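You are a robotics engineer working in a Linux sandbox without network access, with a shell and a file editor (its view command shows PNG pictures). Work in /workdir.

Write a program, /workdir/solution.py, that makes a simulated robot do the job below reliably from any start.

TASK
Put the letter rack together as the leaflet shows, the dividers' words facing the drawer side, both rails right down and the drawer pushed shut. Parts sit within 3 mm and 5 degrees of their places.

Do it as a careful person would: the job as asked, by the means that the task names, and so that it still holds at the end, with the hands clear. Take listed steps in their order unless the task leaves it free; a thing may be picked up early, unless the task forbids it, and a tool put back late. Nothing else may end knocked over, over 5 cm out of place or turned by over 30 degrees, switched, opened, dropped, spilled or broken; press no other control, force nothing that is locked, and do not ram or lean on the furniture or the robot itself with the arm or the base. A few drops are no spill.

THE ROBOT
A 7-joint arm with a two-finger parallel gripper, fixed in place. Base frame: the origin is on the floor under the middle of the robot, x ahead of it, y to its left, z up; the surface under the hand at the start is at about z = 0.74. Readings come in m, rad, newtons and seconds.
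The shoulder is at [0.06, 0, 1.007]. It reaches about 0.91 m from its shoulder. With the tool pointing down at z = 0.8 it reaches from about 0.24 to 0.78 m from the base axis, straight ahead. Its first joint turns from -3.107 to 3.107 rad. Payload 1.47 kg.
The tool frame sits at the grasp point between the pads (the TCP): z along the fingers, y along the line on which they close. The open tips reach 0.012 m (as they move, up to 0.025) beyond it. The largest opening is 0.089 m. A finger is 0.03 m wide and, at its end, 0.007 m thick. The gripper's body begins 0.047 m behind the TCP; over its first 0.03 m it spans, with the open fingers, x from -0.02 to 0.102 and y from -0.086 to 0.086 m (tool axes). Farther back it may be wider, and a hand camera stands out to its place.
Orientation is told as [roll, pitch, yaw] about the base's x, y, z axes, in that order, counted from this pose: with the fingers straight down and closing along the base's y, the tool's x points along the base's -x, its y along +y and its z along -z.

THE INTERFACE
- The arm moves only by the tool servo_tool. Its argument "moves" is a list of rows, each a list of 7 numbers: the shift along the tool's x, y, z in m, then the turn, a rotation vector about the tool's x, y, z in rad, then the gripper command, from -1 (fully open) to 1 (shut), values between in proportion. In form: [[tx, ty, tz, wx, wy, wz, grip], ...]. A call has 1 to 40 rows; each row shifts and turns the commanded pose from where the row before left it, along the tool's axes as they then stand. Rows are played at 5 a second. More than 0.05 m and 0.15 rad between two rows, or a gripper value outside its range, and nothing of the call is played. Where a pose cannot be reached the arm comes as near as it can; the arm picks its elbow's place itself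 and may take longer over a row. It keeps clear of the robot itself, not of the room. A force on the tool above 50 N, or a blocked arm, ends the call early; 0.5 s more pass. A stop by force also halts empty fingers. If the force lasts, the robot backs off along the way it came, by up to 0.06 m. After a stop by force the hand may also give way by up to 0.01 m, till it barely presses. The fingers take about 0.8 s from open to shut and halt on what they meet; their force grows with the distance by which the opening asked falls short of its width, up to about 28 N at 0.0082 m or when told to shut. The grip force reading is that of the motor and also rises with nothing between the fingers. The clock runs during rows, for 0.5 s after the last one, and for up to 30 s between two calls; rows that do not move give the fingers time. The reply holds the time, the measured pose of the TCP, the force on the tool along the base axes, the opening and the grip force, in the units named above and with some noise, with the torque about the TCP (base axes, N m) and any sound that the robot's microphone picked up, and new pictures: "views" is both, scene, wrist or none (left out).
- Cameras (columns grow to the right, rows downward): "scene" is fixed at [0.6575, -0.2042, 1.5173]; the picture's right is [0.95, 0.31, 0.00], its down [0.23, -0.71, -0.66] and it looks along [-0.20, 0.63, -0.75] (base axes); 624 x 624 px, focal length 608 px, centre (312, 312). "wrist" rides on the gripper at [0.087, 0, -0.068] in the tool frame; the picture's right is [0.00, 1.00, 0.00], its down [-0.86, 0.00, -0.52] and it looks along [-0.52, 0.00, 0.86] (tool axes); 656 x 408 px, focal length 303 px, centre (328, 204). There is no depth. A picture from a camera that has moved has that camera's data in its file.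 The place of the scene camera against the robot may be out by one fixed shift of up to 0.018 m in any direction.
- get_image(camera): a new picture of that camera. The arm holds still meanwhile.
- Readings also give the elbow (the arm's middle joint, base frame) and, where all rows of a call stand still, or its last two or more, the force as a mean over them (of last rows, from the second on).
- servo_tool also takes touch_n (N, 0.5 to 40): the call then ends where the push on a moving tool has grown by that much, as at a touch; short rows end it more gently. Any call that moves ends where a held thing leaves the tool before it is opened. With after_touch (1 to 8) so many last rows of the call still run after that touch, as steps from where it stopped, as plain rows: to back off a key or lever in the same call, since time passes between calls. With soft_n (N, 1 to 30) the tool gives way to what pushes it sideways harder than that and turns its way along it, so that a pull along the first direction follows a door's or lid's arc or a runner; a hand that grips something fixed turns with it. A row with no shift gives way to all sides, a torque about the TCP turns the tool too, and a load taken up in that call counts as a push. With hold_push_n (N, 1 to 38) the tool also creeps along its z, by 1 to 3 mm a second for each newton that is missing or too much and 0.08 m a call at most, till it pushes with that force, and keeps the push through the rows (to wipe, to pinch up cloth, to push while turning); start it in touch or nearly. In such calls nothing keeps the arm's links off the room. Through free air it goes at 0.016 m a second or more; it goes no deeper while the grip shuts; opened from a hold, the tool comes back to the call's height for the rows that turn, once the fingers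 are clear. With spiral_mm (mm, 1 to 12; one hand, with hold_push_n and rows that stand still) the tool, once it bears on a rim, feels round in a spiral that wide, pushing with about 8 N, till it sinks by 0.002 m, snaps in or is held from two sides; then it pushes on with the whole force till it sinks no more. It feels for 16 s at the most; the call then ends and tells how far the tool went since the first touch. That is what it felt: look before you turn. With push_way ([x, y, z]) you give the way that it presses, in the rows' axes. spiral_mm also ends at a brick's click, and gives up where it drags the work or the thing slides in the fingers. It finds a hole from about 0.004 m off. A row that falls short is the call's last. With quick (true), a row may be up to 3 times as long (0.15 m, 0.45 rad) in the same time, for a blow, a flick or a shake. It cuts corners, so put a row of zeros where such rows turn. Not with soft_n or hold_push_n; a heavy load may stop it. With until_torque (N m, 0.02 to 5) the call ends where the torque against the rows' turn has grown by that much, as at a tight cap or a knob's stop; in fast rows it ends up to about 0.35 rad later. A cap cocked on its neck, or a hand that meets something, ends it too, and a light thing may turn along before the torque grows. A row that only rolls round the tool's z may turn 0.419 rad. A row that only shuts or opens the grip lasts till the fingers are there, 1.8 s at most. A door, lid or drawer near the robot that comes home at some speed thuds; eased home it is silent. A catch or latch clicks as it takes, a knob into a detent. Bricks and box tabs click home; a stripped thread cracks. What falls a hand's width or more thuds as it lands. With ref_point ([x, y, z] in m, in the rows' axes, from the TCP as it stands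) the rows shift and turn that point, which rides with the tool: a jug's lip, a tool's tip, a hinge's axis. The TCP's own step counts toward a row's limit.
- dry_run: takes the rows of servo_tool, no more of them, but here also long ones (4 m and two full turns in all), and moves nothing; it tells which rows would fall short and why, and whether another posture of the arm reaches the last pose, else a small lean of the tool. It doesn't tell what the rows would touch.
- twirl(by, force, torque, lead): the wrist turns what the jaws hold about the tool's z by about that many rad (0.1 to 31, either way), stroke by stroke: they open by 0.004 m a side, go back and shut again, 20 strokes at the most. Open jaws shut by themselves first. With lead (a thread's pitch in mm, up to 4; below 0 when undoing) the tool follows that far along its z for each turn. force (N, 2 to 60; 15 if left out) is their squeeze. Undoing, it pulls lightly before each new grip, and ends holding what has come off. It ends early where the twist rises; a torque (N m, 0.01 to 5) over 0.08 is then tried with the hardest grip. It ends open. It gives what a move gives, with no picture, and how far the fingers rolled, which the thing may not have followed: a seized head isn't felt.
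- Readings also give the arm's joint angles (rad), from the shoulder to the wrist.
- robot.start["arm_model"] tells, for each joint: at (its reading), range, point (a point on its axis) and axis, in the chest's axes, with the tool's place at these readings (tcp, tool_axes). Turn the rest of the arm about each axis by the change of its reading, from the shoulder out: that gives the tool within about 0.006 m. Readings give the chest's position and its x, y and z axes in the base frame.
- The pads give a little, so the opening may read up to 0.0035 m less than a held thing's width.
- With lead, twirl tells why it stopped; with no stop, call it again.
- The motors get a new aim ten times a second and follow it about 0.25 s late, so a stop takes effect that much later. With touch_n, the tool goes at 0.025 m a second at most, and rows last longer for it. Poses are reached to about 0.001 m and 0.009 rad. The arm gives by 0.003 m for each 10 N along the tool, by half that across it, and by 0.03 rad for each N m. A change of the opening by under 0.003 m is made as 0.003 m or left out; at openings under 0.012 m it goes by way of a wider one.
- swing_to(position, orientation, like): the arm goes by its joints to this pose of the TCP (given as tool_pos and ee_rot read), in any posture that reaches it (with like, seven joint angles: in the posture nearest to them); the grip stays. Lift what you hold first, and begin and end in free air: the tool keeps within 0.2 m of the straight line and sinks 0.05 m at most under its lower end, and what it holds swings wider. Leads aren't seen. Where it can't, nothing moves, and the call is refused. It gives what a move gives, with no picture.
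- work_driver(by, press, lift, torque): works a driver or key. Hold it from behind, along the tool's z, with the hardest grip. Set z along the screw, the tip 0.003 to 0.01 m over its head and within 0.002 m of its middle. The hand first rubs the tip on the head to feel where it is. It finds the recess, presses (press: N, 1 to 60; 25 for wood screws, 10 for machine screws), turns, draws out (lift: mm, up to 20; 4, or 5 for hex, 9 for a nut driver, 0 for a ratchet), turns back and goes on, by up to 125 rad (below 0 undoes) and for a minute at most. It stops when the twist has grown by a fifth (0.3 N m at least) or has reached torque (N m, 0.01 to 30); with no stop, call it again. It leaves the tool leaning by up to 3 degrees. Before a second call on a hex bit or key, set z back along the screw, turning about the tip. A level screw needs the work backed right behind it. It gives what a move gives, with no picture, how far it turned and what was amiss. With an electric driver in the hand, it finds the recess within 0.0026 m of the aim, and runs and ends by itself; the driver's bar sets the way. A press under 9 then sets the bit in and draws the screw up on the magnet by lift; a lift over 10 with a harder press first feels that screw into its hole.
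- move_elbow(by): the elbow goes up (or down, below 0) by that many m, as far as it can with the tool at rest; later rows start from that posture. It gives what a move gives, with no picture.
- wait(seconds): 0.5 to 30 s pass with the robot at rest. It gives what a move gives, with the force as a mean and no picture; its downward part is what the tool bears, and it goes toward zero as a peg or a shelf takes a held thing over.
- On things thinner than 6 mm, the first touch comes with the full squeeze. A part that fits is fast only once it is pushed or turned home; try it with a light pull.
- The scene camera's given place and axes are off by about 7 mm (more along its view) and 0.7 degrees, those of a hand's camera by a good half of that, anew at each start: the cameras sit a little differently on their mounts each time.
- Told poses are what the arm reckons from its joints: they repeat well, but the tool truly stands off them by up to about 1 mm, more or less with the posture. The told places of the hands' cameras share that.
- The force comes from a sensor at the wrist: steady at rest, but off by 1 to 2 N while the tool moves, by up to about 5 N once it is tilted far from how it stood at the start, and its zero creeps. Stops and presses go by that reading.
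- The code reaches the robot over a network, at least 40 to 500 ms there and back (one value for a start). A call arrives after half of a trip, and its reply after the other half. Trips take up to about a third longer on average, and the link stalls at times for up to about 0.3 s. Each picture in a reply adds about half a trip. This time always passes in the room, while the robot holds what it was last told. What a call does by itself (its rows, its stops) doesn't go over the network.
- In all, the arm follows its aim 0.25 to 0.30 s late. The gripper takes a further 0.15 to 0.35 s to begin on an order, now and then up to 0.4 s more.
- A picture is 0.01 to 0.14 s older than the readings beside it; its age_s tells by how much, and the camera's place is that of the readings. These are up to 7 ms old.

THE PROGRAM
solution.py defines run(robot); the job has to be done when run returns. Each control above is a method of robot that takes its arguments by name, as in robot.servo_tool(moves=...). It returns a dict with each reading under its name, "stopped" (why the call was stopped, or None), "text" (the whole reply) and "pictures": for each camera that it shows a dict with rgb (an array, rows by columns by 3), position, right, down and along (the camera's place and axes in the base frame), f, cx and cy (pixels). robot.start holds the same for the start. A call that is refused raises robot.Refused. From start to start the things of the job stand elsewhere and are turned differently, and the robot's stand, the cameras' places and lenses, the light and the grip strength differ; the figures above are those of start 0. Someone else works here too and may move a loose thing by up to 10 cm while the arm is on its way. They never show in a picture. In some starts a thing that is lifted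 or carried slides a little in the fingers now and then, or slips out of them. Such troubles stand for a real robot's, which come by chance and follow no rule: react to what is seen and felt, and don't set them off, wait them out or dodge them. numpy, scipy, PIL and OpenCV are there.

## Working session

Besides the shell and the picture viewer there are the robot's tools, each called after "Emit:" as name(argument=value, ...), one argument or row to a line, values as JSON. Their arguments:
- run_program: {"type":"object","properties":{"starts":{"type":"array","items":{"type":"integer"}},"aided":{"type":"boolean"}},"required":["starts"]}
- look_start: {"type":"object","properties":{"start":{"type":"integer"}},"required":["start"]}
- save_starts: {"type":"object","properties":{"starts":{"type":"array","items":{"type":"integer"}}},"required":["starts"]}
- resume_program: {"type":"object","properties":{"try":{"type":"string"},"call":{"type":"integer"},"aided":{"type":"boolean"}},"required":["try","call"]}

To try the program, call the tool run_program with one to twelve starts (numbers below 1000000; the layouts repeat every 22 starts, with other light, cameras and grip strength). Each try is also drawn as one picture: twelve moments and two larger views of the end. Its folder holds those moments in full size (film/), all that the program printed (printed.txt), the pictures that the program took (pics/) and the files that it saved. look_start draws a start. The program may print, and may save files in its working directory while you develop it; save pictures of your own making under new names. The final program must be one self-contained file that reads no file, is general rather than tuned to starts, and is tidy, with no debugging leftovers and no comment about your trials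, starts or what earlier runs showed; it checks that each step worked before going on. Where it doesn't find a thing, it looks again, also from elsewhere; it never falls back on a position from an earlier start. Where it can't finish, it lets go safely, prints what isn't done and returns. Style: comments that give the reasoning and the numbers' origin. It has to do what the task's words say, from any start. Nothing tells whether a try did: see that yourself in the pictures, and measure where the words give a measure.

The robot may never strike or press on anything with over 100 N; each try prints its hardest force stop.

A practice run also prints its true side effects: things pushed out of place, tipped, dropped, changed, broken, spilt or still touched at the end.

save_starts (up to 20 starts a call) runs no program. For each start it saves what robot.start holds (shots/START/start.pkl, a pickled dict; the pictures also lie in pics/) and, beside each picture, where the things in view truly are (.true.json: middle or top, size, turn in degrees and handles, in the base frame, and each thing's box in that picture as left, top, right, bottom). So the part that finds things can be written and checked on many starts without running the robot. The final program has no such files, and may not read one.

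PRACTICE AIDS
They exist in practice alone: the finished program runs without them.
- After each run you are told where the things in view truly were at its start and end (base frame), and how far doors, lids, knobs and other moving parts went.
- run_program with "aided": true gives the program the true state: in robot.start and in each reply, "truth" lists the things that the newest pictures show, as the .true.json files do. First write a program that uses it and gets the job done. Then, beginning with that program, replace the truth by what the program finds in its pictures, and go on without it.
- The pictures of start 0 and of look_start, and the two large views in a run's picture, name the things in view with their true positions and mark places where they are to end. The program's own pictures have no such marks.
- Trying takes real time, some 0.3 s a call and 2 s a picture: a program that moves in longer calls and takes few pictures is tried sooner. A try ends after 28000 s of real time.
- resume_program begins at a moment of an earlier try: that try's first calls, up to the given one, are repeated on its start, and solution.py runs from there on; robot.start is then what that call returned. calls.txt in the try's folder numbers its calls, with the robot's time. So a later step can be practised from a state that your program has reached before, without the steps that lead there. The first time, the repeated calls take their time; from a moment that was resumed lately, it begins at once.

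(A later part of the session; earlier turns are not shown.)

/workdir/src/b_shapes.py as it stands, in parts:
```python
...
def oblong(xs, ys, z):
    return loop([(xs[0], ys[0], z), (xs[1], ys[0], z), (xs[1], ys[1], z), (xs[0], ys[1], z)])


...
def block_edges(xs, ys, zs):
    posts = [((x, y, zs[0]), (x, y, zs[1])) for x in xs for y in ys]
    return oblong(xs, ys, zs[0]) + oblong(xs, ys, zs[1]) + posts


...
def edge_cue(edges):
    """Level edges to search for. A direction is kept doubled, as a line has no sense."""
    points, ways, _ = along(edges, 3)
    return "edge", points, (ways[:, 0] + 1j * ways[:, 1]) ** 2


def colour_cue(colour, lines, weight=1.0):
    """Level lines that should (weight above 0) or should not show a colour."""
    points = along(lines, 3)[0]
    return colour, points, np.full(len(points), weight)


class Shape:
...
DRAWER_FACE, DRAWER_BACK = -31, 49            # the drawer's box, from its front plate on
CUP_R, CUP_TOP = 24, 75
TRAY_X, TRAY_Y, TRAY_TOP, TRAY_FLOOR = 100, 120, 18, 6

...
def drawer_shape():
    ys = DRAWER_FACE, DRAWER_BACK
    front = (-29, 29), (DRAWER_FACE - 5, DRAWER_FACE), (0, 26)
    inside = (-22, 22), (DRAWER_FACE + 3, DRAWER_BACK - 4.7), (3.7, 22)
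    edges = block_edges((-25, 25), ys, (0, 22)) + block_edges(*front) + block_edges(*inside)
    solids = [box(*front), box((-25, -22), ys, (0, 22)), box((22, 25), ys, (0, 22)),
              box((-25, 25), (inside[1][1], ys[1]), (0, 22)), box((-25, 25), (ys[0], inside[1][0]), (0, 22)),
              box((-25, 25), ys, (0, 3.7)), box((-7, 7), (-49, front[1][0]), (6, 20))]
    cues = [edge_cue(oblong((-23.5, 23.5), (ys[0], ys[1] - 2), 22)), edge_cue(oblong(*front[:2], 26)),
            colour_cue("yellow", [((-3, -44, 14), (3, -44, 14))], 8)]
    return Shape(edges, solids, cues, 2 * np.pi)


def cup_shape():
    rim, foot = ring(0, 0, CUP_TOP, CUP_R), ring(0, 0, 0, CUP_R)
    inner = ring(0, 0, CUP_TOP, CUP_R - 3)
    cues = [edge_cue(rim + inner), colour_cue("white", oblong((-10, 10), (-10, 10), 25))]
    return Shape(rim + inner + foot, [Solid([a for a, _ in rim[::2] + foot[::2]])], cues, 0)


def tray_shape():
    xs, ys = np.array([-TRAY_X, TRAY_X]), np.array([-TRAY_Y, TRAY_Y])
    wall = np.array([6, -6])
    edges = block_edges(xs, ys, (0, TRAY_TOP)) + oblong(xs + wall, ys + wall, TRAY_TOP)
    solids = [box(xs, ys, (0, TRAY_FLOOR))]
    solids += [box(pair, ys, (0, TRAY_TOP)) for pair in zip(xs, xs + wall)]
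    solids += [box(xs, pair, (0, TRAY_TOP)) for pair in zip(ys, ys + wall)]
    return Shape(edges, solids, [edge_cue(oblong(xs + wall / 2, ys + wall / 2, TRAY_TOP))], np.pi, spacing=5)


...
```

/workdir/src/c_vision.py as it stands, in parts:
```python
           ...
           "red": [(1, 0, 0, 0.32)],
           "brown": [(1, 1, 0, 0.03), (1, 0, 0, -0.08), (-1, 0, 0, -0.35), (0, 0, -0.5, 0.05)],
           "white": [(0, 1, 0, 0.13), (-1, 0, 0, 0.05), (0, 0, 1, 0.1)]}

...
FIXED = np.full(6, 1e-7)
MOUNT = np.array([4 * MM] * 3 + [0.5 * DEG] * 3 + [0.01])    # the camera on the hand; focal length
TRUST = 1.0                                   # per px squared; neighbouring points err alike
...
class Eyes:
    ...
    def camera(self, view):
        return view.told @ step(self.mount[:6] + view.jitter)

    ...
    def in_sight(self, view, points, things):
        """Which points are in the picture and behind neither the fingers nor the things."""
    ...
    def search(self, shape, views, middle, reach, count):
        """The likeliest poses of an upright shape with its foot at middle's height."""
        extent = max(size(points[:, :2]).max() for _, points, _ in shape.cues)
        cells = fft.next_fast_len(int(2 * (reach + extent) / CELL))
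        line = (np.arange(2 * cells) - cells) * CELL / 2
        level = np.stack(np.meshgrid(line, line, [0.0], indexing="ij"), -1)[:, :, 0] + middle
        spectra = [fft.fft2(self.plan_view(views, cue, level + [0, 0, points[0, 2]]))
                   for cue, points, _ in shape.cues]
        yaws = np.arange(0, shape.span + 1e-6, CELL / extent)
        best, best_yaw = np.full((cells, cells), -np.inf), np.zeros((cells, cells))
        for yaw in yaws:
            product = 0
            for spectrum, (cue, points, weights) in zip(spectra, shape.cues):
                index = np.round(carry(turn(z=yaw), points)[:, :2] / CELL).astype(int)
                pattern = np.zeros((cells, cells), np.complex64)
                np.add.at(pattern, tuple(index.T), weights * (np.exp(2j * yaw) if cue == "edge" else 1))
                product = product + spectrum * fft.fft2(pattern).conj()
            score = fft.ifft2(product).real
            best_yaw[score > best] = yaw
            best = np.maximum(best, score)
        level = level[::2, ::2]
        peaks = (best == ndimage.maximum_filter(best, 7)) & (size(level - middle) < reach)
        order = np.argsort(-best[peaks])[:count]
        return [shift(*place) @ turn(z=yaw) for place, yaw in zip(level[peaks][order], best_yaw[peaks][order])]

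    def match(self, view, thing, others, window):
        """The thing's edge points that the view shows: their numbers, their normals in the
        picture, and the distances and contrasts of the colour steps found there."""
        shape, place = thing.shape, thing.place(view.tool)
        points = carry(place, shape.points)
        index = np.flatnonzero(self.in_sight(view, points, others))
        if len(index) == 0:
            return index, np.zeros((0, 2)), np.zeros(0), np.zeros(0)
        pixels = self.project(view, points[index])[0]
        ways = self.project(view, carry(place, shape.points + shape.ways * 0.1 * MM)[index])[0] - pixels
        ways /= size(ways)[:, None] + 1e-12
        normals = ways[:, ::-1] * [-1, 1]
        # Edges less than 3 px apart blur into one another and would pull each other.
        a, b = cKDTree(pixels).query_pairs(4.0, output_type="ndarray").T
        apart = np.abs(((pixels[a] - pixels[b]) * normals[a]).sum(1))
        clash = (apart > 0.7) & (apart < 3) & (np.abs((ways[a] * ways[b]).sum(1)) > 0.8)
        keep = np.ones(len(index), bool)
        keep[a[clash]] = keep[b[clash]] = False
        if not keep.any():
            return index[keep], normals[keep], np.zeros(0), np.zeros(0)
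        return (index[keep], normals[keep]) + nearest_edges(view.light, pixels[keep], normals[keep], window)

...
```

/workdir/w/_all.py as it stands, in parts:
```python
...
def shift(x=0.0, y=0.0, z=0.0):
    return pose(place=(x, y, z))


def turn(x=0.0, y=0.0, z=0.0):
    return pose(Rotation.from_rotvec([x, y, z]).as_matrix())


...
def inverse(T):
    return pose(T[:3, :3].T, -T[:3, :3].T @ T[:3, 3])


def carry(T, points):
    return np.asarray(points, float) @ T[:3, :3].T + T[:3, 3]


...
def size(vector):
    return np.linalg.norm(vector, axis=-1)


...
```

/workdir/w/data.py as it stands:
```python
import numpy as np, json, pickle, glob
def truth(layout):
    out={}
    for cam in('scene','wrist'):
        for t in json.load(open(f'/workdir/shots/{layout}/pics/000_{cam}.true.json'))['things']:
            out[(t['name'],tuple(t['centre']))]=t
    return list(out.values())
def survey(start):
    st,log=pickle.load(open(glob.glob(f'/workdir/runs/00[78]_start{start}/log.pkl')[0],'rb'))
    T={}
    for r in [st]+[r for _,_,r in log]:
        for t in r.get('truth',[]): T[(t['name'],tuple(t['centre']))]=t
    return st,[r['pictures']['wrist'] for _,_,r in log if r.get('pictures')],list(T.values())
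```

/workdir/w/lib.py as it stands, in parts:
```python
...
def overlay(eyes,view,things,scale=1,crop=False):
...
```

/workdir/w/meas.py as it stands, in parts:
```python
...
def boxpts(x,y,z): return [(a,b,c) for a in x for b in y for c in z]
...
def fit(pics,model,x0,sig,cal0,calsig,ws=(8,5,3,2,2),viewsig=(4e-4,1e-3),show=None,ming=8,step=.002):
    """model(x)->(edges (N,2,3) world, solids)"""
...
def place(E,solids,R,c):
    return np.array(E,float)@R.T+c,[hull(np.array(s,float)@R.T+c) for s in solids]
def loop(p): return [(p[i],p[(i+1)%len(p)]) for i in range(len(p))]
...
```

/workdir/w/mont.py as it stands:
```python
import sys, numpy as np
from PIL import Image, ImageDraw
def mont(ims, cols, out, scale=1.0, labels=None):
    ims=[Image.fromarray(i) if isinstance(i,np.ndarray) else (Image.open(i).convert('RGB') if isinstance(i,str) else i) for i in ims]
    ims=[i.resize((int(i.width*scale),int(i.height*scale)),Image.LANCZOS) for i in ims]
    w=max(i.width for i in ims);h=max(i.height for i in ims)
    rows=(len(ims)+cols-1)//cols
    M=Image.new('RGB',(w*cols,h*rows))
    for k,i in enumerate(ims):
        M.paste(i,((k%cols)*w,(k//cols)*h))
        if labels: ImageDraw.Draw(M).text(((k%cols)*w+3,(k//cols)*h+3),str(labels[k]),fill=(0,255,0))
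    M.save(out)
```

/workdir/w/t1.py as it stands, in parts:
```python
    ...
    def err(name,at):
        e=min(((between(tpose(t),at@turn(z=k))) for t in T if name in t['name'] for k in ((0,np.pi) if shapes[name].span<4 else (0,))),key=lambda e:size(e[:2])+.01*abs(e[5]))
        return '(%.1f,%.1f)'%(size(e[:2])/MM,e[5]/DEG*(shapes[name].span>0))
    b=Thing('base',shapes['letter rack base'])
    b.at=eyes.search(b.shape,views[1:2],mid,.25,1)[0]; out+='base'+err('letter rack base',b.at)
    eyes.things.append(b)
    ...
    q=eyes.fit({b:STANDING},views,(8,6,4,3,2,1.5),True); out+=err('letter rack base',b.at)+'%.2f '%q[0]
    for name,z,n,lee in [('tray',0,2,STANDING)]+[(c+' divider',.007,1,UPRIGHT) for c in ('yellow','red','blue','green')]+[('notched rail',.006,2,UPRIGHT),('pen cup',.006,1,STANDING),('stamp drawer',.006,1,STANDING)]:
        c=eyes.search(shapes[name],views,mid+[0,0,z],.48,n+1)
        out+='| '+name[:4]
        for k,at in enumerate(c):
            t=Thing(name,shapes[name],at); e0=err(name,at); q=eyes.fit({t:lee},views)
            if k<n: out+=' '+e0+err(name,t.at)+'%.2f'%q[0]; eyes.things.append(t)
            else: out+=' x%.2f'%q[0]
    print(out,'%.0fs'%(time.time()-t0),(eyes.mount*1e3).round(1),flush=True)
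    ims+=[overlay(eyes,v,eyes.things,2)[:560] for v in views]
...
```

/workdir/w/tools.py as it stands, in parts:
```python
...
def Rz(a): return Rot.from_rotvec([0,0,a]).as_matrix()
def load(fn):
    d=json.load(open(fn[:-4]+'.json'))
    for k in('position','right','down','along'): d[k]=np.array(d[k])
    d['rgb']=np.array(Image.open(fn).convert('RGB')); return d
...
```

```bash
cd /workdir/src && python - <<'E'
s=open('c_vision.py').read()
s=s.replace("[0.5 * DEG] * 3 + [0.01])","[0.5 * DEG] * 3 + [0.006])")
s=s.replace('''        index = np.flatnonzero(self.in_sight(view, points, others))
''','''        seen = self.in_sight(view, points, others)
        if shape.span == 0:
            # A round thing's upright lines show only where the line of sight grazes it.
            sight = (carry(inverse(place), self.camera(view)[:3, 3]) - shape.points)[:, :2]
            facing = (sight * shape.points[:, :2]).sum(1) / size(sight) / size(shape.points[:, :2])
            seen &= (shape.ways[:, 2] == 0) | (np.abs(facing) < np.sin(5 * DEG))
        index = np.flatnonzero(seen)
''')
s=s.replace('''        return [shift(*place) @ turn(z=yaw) for place, yaw in zip(level[peaks][order], best_yaw[peaks][order])]
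''','''        best /= sum(np.abs(weights).sum() for _, _, weights in shape.cues)
        return [(shift(*level[peaks][k]) @ turn(z=best_yaw[peaks][k]), best[peaks][k]) for k in order]
''')
open('c_vision.py','w').write(s)
s=open('b_shapes.py').read()
s=s.replace('''    return Shape(rim + inner + foot, [Solid''','''    flanks = [(a, b) for (a, _), (b, _) in zip(foot, rim)]
    return Shape(rim + inner + foot + flanks, [Solid''')
s=s.replace('''            colour_cue("yellow", [((-3''','''            colour_cue("brown", [((-28, DRAWER_FACE - 3, 22), (28, DRAWER_FACE - 3, 22))]),
            colour_cue("yellow", [((-3''').replace("(3, -44, 14))], 8)","(3, -44, 14))], 4)")
open('b_shapes.py','w').write(s)
s=open('../w/t1.py').read()
s=s.replace("b.at=eyes.search(b.shape,views[1:2],mid,.25,1)[0]; out+='base'+err('letter rack base',b.at)","c=eyes.search(b.shape,views[1:2],mid,.25,2); b.at=c[0][0]; out+='base %.2f x%.2f'%(c[0][1],c[1][1])")
s=s.replace("for k,at in enumerate(c):","for k,(at,sc) in enumerate(c):").replace("out+=' '+e0+err(name,t.at)+'%.2f'%q[0]","out+=' %.2f'%sc+err(name,t.at)+'%.2f'%q[0]").replace("out+=' x%.2f'%q[0]","out+=' x%.2f/%.2f'%(sc,q[0])").replace("'(%.1f,%.1f)'","'(%.0f,%.0f)'").replace(",(eyes.mount*1e3).round(1)","")
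s=s.replace("print(out,","print(out.replace('0.','.'),")
open('../w/t1.py','w').write(s)
E
cd ../w; export OMP_NUM_THREADS=1 OPENBLAS_NUM_THREADS=1; python t1.py $(seq 22 32) > o1.txt & python t1.py $(seq 33 43) > o2.txt; wait; cat o1.txt o2.txt
```

```text
22 base .80 x.55(2,-0).89 | tray .60(6,-0).65 .44(3,-0).41 x.41/.52| yell .70(6,-1).68 x.35/.49| red  .63(1,-0).80 x.13/.85| blue .74(2,-0).81 x.53/.32| gree .72(2,0).68 x.42/.25| notc .72(1,-0).87 .69(1,-0).91 x.45/.07| pen  .75(2,0).87 x.42/.12| stam .62(1,-0).96 x.32/.39 13s
23 base .80 x.52(2,-0).88 | tray .63(7,-0).74 .47(4,0).47 x.38/.33| yell .77(0,0).82 x.05/.41| red  .67(0,0).85 x.10/.69| blue .54(1,0).83 x.19/.34| gree .43(1,0).87 x.06/.14| notc .45(2,-0).86 .42(3,0).90 x.32/.02| pen  .80(3,0).65 x.40/.07| stam .56(2,0).91 x.43/.69 13s
24 base .80 x.54(3,-0).92 | tray .59(3,0).54 .50(2,0).41 x.44/.37| yell .64(2,-0).85 x.13/.48| red  .60(2,-0).74 x.11/.46| blue .78(2,-0).75 x.00/.00| gree .68(4,-0).65 x.02/.00| notc .68(4,0).87 .58(4,0).86 x.33/.25| pen  .66(6,0).82 x.43/.36| stam .63(6,0).76 x.28/.37 12s
25 base .77 x.54(3,0).92 | tray .60(5,-1).60 .58(4,0).50 x.40/.46| yell .61(3,0).78 x.22/.46| red  .72(4,0).81 x.16/.69| blue .76(3,0).81 x.52/.46| gree .66(4,0).93 x.21/.21| notc .67(4,-1).89 .54(3,-1).90 x.39/.37| pen  .77(4,0).86 x.40/.27| stam .65(4,-1).94 x.33/.46 13s
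26 base .76 x.54(2,-0).93 | tray .63(7,-1).67 .51(5,-1).51 x.42/.49| yell .57(2,-1).86 x.13/.39| red  .66(3,-1).82 x.10/.28| blue .72(3,-1).82 x.00/.36| gree .66(3,-1).88 x.04/.57| notc .77(2,-1).85 .77(2,-1).90 x.62/.50| pen  .80(4,0).81 x.39/.24| stam .66(1,-1).89 x.36/.38 13s
27 base .78 x.55(3,1).90 | tray .64(7,0).76 .45(8,1).38 x.40/.55| yell .74(3,-0).80 x.19/.43| red  .68(3,-0).83 x.11/.75| blue .78(4,-0).85 x.52/.31| gree .56(4,-0).89 x.28/.24| notc .48(712,45).10 .34(3,0).77 x.29/.91| pen  .41(444,0).18 x.36/.33| stam .65(1,0).91 x.27/.55 13s
28 base .70 x.53(2,-0).93 | tray .60(6,0).69 .49(5,0).33 x.36/.23| yell .80(1,0).84 x.07/.42| red  .67(2,0).85 x.12/.76| blue .70(2,0).80 x.32/.25| gree .68(2,0).85 x.13/.14| notc .42(2,-0).90 .34(2,0).88 x.28/.05| pen  .77(3,0).77 x.40/.21| stam .63(2,-0).89 x.28/.35 13s
29 base .69 x.50(5,-0).82 | tray .65(9,-1).58 .52(7,-0).48 x.41/.39| yell .69(4,-1).84 x.11/.35| red  .69(4,-1).78 x.12/.76| blue .67(5,-1).79 x.44/.26| gree .54(6,-1).74 x.25/.19| notc .74(6,-1).85 .73(6,-1).83 x.46/.43| pen  .38(500,0).25 x.37/.25| stam .65(6,-1).90 x.34/.39 13s
30 base .86 x.57(5,-0).90 | tray .61(7,-0).53 .46(1,0).42 x.39/.35| yell .67(4,0).84 x.11/.39| red  .61(4,0).75 x.12/.71| blue .70(5,0).80 x.03/.23| gree .62(5,0).86 x.02/.22| notc .75(5,-0).87 .68(5,-0).84 x.41/.24| pen  .78(6,0).78 x.40/.28| stam .63(7,-1).58 x.31/.40 13s
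31 base .74 x.50(4,-0).88 | tray .66(8,1).60 .50(4,0).44 x.40/.37| yell .72(4,-0).85 x.12/.49| red  .68(5,-0).81 x.13/.76| blue .62(4,-0).83 x.47/.21| gree .61(5,0).88 x.26/.24| notc .76(5,1).93 .72(4,1).87 x.41/.64| pen  .78(5,0).91 x.42/.20| stam .68(5,1).94 x.41/.71 14s
32 base .81 x.55(2,0).89 | tray .65(7,0).61 .48(8,-0).50 x.38/.34| yell .70(3,-0).84 x.17/.38| red  .67(2,-0).80 x.13/.76| blue .76(2,-0).80 x.50/.27| gree .61(2,-0).90 x.28/.21| notc .67(3,-0).85 .66(3,0).89 x.20/.19| pen  .65(5,0).85 x.41/.16| stam .60(3,-0).92 x.28/.52 13s
33 base .81 x.54(6,-1).90 | tray .59(6,-1).65 .36(34,89).33 x.36/.21| yell .68(5,0).88 x.18/.39| red  .73(6,0).77 x.13/.32| blue .62(6,0).79 x.53/.37| gree .71(6,0).83 x.39/.19| notc .74(7,-1).82 .68(7,-1).81 x.35/.11| pen  .80(8,-0).75 x.45/.10| stam .61(7,-1).82 x.43/.28 13s
34 base .75 x.52(4,-0).88 | tray .58(5,0).54 .49(6,0).48 x.47/.36| yell .69(4,0).87 x.10/.43| red  .64(4,-0).81 x.11/.57| blue .64(4,-0).82 x.05/.63| gree .61(4,-0).89 x.05/.15| notc .75(3,0).85 .59(4,-0).91 x.46/.10| pen  .74(5,0).82 x.39/.29| stam .66(4,-0).90 x.28/.42 12s
35 base .76 x.53(4,1).93 | tray .60(3,-0).68 .39(4,0).36 x.36/.44| yell .59(2,0).89 x.53/.27| red  .50(3,0).84 x.33/.37| blue .70(3,0).76 x.50/.36| gree .68(4,0).89 x.39/.28| notc .75(4,-0).92 .74(4,-0).88 x.31/.12| pen  .78(6,0).88 x.42/.32| stam .60(6,-0).82 x.39/.48 12s
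36 base .67 x.49(2,-0).94 | tray .60(4,0).78 .53(6,0).38 x.40/.48| yell .65(2,0).82 x.19/.48| red  .61(3,0).82 x.14/.15| blue .76(3,0).84 x.37/.27| gree .53(5,0).74 x.32/.30| notc .76(3,0).91 .72(2,0).87 x.49/.07| pen  .78(4,-0).86 x.38/.18| stam .68(3,-0).94 x.36/.46 13s
37 base .77 x.50(5,-0).87 | tray .58(4,-0).55 .50(4,0).41 x.42/.29| yell .60(4,0).90 x.35/.28| red  .62(4,0).77 x.13/.25| blue .52(5,0).75 x.48/.34| gree .70(5,0).78 x.39/.26| notc .70(4,-0).83 .68(5,-0).88 x.51/.51| pen  .68(5,0).80 x.44/.43| stam .61(4,-0).94 x.38/.42 13s
38 base .69 x.51(2,-0).86 | tray .60(7,-1).69 .45(8,0).43 x.35/.38| yell .74(3,-0).82 x.53/.35| red  .73(3,-0).78 x.13/.58| blue .59(3,-0).82 x.40/.26| gree .62(4,-0).82 x.23/.11| notc .74(3,-1).87 .71(3,-1).88 x.22/.16| pen  .79(4,0).84 x.42/.27| stam .64(3,-1).89 x.33/.57 13s
39 base .67 x.50(3,-0).91 | tray .62(7,0).61 .56(8,-0).56 x.35/.34| yell .43(11,-1).66 x.08/.39| red  .52(3,-1).86 x.07/.31| blue .58(3,-1).75 x.00/.00| gree .63(4,-0).85 x.00/.00| notc .74(5,0).82 .69(5,0).85 x.59/.42| pen  .82(6,0).84 x.40/.28| stam .62(4,-0).94 x.31/.28 13s
40 base .82 x.51(4,0).91 | tray .58(4,0).60 .48(4,0).38 x.37/.39| yell .63(6,-0).50 x.16/.29| red  .69(4,0).76 x.15/.69| blue .75(3,0).79 x.55/.30| gree .70(3,0).89 x.37/.17| notc .74(3,-0).85 .69(4,-0).83 x.48/.48| pen  .75(5,0).73 x.44/.20| stam .63(4,-0).84 x.36/.35 13s
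41 base .76 x.50(5,1).83 | tray .66(8,0).69 .46(3,1).55 x.44/.46| yell .74(3,1).83 x.16/.49| red  .70(4,0).77 x.14/.65| blue .75(4,1).77 x.49/.36| gree .57(5,1).91 x.28/.26| notc .61(6,0).88 .49(6,0).80 x.26/.22| pen  .65(7,0).79 x.41/.25| stam .61(6,0).88 x.28/.23 13s
42 base .72 x.47(4,0).93 | tray .66(7,-0).63 .52(4,-0).60 x.46/.39| yell .72(4,-0).80 x.23/.38| red  .70(4,-0).79 x.15/.74| blue .76(5,-0).82 x.51/.45| gree .58(5,-0).93 x.22/.16| notc .69(4,-0).86 .67(4,-0).83 x.30/.11| pen  .64(5,0).86 x.43/.12| stam .61(5,-0).87 x.28/.42 14s
43 base .77 x.56(2,0).89 | tray .63(7,-0).61 .55(5,-0).38 x.43/.33| yell .67(2,-0).86 x.13/.43| red  .66(2,-0).83 x.13/.75| blue .76(2,-0).82 x.00/.00| gree .70(3,-0).87 x.22/.15| notc .72(2,-0).89 .57(3,-0).91 x.52/.54| pen  .48(4,0).83 x.41/.16| stam .66(3,-0).96 x.31/.29 13s
```

```bash
cd /workdir/w && python - <<'E'
from tools import *
import meas
P=lambda n:load(f'../runs/004_start4/pics/{n:03d}_wrist.png')
mont([P(n)['rgb'] for n in (32,35,43,49)],2,'a.png',1.3)
import data
print([t for t in data.truth(4) if 'tray' in t['name'] or 'cup' in t['name']])
E
```

```text
[{'name': 'pen cup', 'centre': [0.815, 0.204, 0.783], 'size': [0.048, 0.048, 0.075], 'yaw': -53.0, 'tilt': 0, 'foot_top_z': [0.746, 0.821], 'box': [209, 353, 244, 405]}, {'name': 'divider tray', 'centre': [0.339, 0.587, 0.749], 'size': [0.2, 0.24, 0.019], 'yaw': -46.0, 'tilt': 0, 'foot_top_z': [0.74, 0.759], 'box': [350, 0, 588, 238]}]
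```

View /workdir/w/a.png

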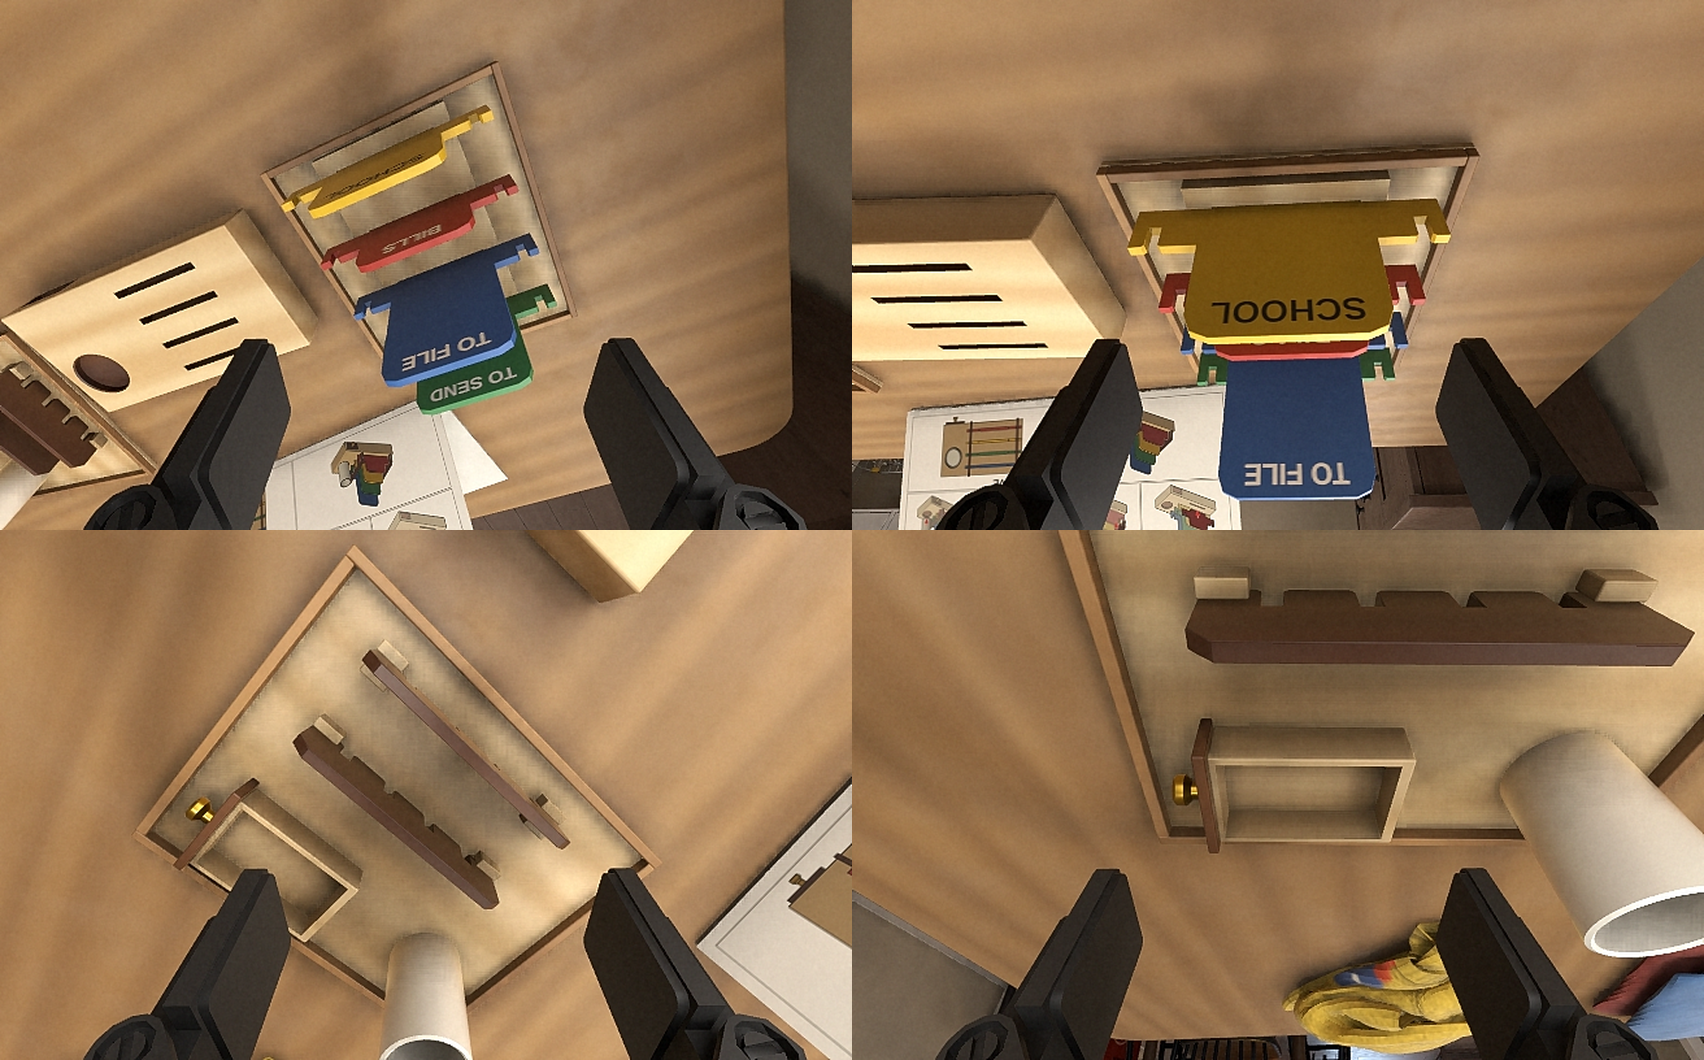

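```bash
cd /workdir/w && cat > m4.py <<'E'
from meas import *
P=lambda n:load(f'../runs/004_start4/pics/{n:03d}_wrist.png')
cal=np.array([ -3.64,2.9,-1.65,10.2,0.89,1.75,-12.85,0])*1e-3
cs=[.0003]*3+[.001]*3+[.001,1e-6]
def ob(a,b,z): return loop([(-a,-b,z),(a,-b,z),(a,b,z),(-a,b,z)])
def tray(p,sol):
    a,b,h,t,f=p['a'],p['b'],p['h'],p['t'],p['f']
    E=ob(a,b,h)+ob(a-t,b-t,h)+ob(a-t,b-t,f)+ob(a,b,0)
    so=[boxpts((s*a,s*(a-t)),(-b,b),(0,h)) for s in(1,-1)]+[boxpts((-a,a),(s*b,s*(b-t)),(0,h)) for s in(1,-1)]+[boxpts((-a,a),(-b,b),(0,f))]
    return place(E,so if sol else [],Rz(p['yaw']),np.array([p['x'],p['y'],p['z']]))
import data
ft=[t for t in data.survey(26)[2] if 'fitt' in t['name']][0];print(ft)
x0=dict(x=.339,y=.587,z=.7415,yaw=np.radians(-46),a=.1,b=.12,h=.018,t=.006,f=.006)
fit([P(n) for n in(32,35,38,27,22,14,40)],tray,x0,{'*':.003,'yaw':.02},cal,cs,ws=(6,4,3,2,2),step=.005,show='a.png')
x0.update(x=ft['centre'][0],y=ft['centre'][1],yaw=np.radians(ft['yaw']))
fit([P(n) for n in(43,46,49,51,54)],tray,x0,{'*':.003,'yaw':.02},cal,cs,ws=(6,4,3,2,2),step=.005,show='b.png')
def cup(p,sol):
    t=np.arange(48)*np.pi/24
    E=sum((loop([(r*np.cos(u),r*np.sin(u),p['h']) for u in t]) for r in(p['r'],p['ri'])),[])
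    return place(E,[],np.eye(3),np.array([p['x'],p['y'],.746]))
fit([P(n) for n in(43,46,49,51,54,27)],cup,dict(x=.815,y=.204,h=.076,r=.024,ri=.021),{'*':.003},cal,cs,ws=(6,4,3,2,2))
E
python m4.py | grep -v view
```

```text
{'name': 'fittings tray', 'centre': [0.726, 0.207, 0.749], 'size': [0.2, 0.24, 0.018], 'yaw': -53.0, 'tilt': 0, 'foot_top_z': [0.74, 0.758]}
x=338.52(0.26) y=587.04(0.31) z=748.08(0.47) yaw=-809.72(0.94) a=100.34(0.13) b=118.96(0.17) h=7.24(0.06) t=5.46(0.03) f=-0.09(0.09)
cal [ -3.02   2.62  -1.63  10.71   0.24   0.04 -12.43  -0.  ] [0.22 0.24 0.28 0.56 0.64 0.81 0.87 0.  ]
x=725.40(0.36) y=207.06(0.33) z=742.15(0.62) yaw=-932.21(1.06) a=100.39(0.30) b=120.40(0.36) h=12.01(0.12) t=5.38(0.03) f=4.61(0.11)
cal [ -3.55   3.15  -1.59  11.54   2.12   2.52 -10.5   -0.  ] [0.27 0.27 0.28 0.6  0.74 0.84 0.89 0.  ]Traceback (most recent call last):
  File "/workdir/w/m4.py", line 21, in <module>
    fit([P(n) for n in(43,46,49,51,54,27)],cup,dict(x=.815,y=.204,h=.076,r=.024,ri=.021),{'*':.003},cal,cs,ws=(6,4,3,2,2))
    ~~~^^^^^^^^^^^^^^^^^^^^^^^^^^^^^^^^^^^^^^^^^^^^^^^^^^^^^^^^^^^^^^^^^^^^^^^^^^^^^^^^^^^^^^^^^^^^^^^^^^^^^^^^^^^^^^^^^^^
  File "/workdir/w/meas.py", line 67, in fit
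    d,g=search(imgs[k],uv[j],n[j],w); m=g>ming; j=j[m]
        ~~~~~~^^^^^^^^^^^^^^^^^^^^^^
  File "/workdir/w/meas.py", line 32, in search
    prof=prof+cv2.remap(img,g[...,0],g[...,1],cv2.INTER_CUBIC)/3
              ~~~~~~~~~^^^^^^^^^^^^^^^^^^^^^^^^^^^^^^^^^^^^^^^
cv2.error: OpenCV(4.12.0) /io/opencv/modules/imgproc/src/imgwarp.cpp:1703: error: (-215:Assertion failed) !_map1.empty() in function 'remap'
```

```bash
cd /workdir
cd src && python - <<'E'
s=open('b_shapes.py').read()
s=s.replace("TRAY_X, TRAY_Y, TRAY_TOP, TRAY_FLOOR = 100, 120, 18, 6","TRAY_X, TRAY_Y, TRAY_TOP, TRAY_FLOOR = 100, 120, 13.5, 6")
s=s.replace('''    wall = np.array([6, -6])
    edges = block_edges(xs, ys, (0, TRAY_TOP)) + oblong(xs + wall, ys + wall, TRAY_TOP)
''','''    wall = np.array([5.5, -5.5])
    edges = block_edges(xs, ys, (0, TRAY_TOP)) + block_edges(xs + wall, ys + wall, (TRAY_FLOOR, TRAY_TOP))
''')
s=s.replace('''    return Shape(edges, solids, [edge_cue(oblong(xs + wall / 2, ys + wall / 2, TRAY_TOP))], np.pi, spacing=5)''','''    cues = [edge_cue(oblong(xs + 0.7 * wall, ys + 0.7 * wall, 10)),
            colour_cue("pale", oblong(xs + 3 * wall, ys + 3 * wall, TRAY_FLOOR), 0.3),
            colour_cue("pale", oblong(xs - wall, ys - wall, TRAY_FLOOR), -0.3)]
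    return Shape(edges, solids, cues, np.pi, spacing=5)''')
open('b_shapes.py','w').write(s)
s=open('c_vision.py').read()
s=s.replace('''(0, 0, 1, 0.1)]}''','''(0, 0, 1, 0.1)],
           "pale": [(-2, 0, 0, 0.07), (1, 0, 0, -0.35), (0, -1, 0, -0.22)],
           "wood": [(1, 0, 0, -0.15), (-1, 0, 0, -0.17), (0, 1, 0, -0.25), (-1, -1, 0, -0.12), (0, 0, 1, -1.0)]}''')
s=s.replace('''[(1, 1, 0, 0.03), (1, 0, 0, -0.08), (-1, 0, 0, -0.35), (0, 0, -0.5, 0.05)]''','''[(2, 2, 0, 0.09), (1, 0, 0, -0.15), (-1, 0, 0, -0.35), (0, 0, -0.5, -0.05)]''')
open('c_vision.py','w').write(s)
E
cd ../w; sed -i "s/+\[(c+' divider',.007,1,UPRIGHT) for c in ('yellow','red','blue','green')\]//; s/,('pen cup',.006,1,STANDING),('stamp drawer',.006,1,STANDING)//" t1.py; export OMP_NUM_THREADS=1 OPENBLAS_NUM_THREADS=1; python t1.py $(seq 22 32) > o1.txt & python t1.py $(seq 33 43) > o2.txt; wait; cat o1.txt o2.txt | cut -d'|' -f2-
```

```text
 tray .68(5,-0).75 .51(4,-0).59 x.38/.63| notc .72(1,-0).87 .68(1,-0).89 x.53/.11 5s
 tray .71(4,-0).71 .54(5,0).51 x.38/.28| notc .66(2,-0).87 .52(3,-0).90 x.37/.13 4s
 tray .70(1,0).67 .55(3,-0).58 x.40/.43| notc .81(4,0).86 .81(4,0).87 x.43/.05 4s
 tray .68(4,-1).72 .59(5,0).64 x.40/.38| notc .63(3,-1).85 .49(3,-1).89 x.32/.34 4s
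 tray .72(4,-1).77 .57(3,-1).73 x.41/.34| notc .82(1,-1).88 .76(2,-1).90 x.61/.18 5s
 tray .72(5,0).71 .53(7,-0).62 x.40/.50| notc .59(2,0).88 .49(712,45).10 x.46/.85 5s
 tray .68(4,-0).77 .53(1,0).70 x.37/.38| notc .71(2,0).88 .71(1,-0).83 x.28/.05 4s
 tray .66(9,-1).62 .54(4,-1).59 x.40/.43| notc .76(6,-1).84 .76(6,-1).87 x.48/.29 5s
 tray .70(1,-0).69 .52(5,0).55 x.39/.39| notc .81(5,-0).87 .76(5,-0).84 x.45/.19 5s
 tray .68(1,0).74 .55(5,-0).76 x.39/.48| notc .79(5,1).91 .74(4,1).87 x.43/.17 5s
 tray .70(6,-0).68 .52(5,-0).59 x.39/.40| notc .77(3,-0).87 .73(4,0).92 x.35/.29 5s
 tray .70(7,-1).73 .44(7,0).50 x.37/.44| notc .81(7,-1).79 .79(7,-1).80 x.36/.32 5s
 tray .69(3,0).74 .57(4,0).69 x.42/.42| notc .76(3,0).82 .53(3,-0).91 x.47/.10 5s
 tray .71(1,-0).76 .52(2,0).56 x.42/.44| notc .78(4,-0).87 .77(4,-0).88 x.34/.10 5s
 tray .71(4,0).78 .48(5,0).54 x.40/.46| notc .79(3,0).91 .75(2,0).88 x.57/.54 4s
 tray .71(4,-0).74 .51(7,0).48 x.40/.32| notc .71(4,-0).84 .66(4,-0).91 x.58/.74 5s
 tray .71(6,-1).77 .50(4,-0).52 x.39/.44| notc .77(3,-1).86 .71(3,-1).86 x.31/.03 4s
 tray .68(6,-0).60 .59(5,-0).58 x.41/.44| notc .78(5,0).85 .71(5,0).88 x.59/.16 4s
 tray .67(3,-0).64 .56(4,0).65 x.40/.52| notc .79(3,-0).84 .71(4,-0).83 x.51/.48 5s
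 tray .73(2,0).73 .52(7,0).59 x.38/.47| notc .74(6,0).81 .71(6,0).89 x.46/.21 4s
 tray .70(6,-0).69 .54(4,-0).70 x.40/.41| notc .78(4,-0).83 .76(4,-0).87 x.30/.11 5s
 tray .70(4,-0).73 .57(3,-0).62 x.41/.49| notc .79(2,-0).88 .62(2,-0).88 x.54/.47 5s
```

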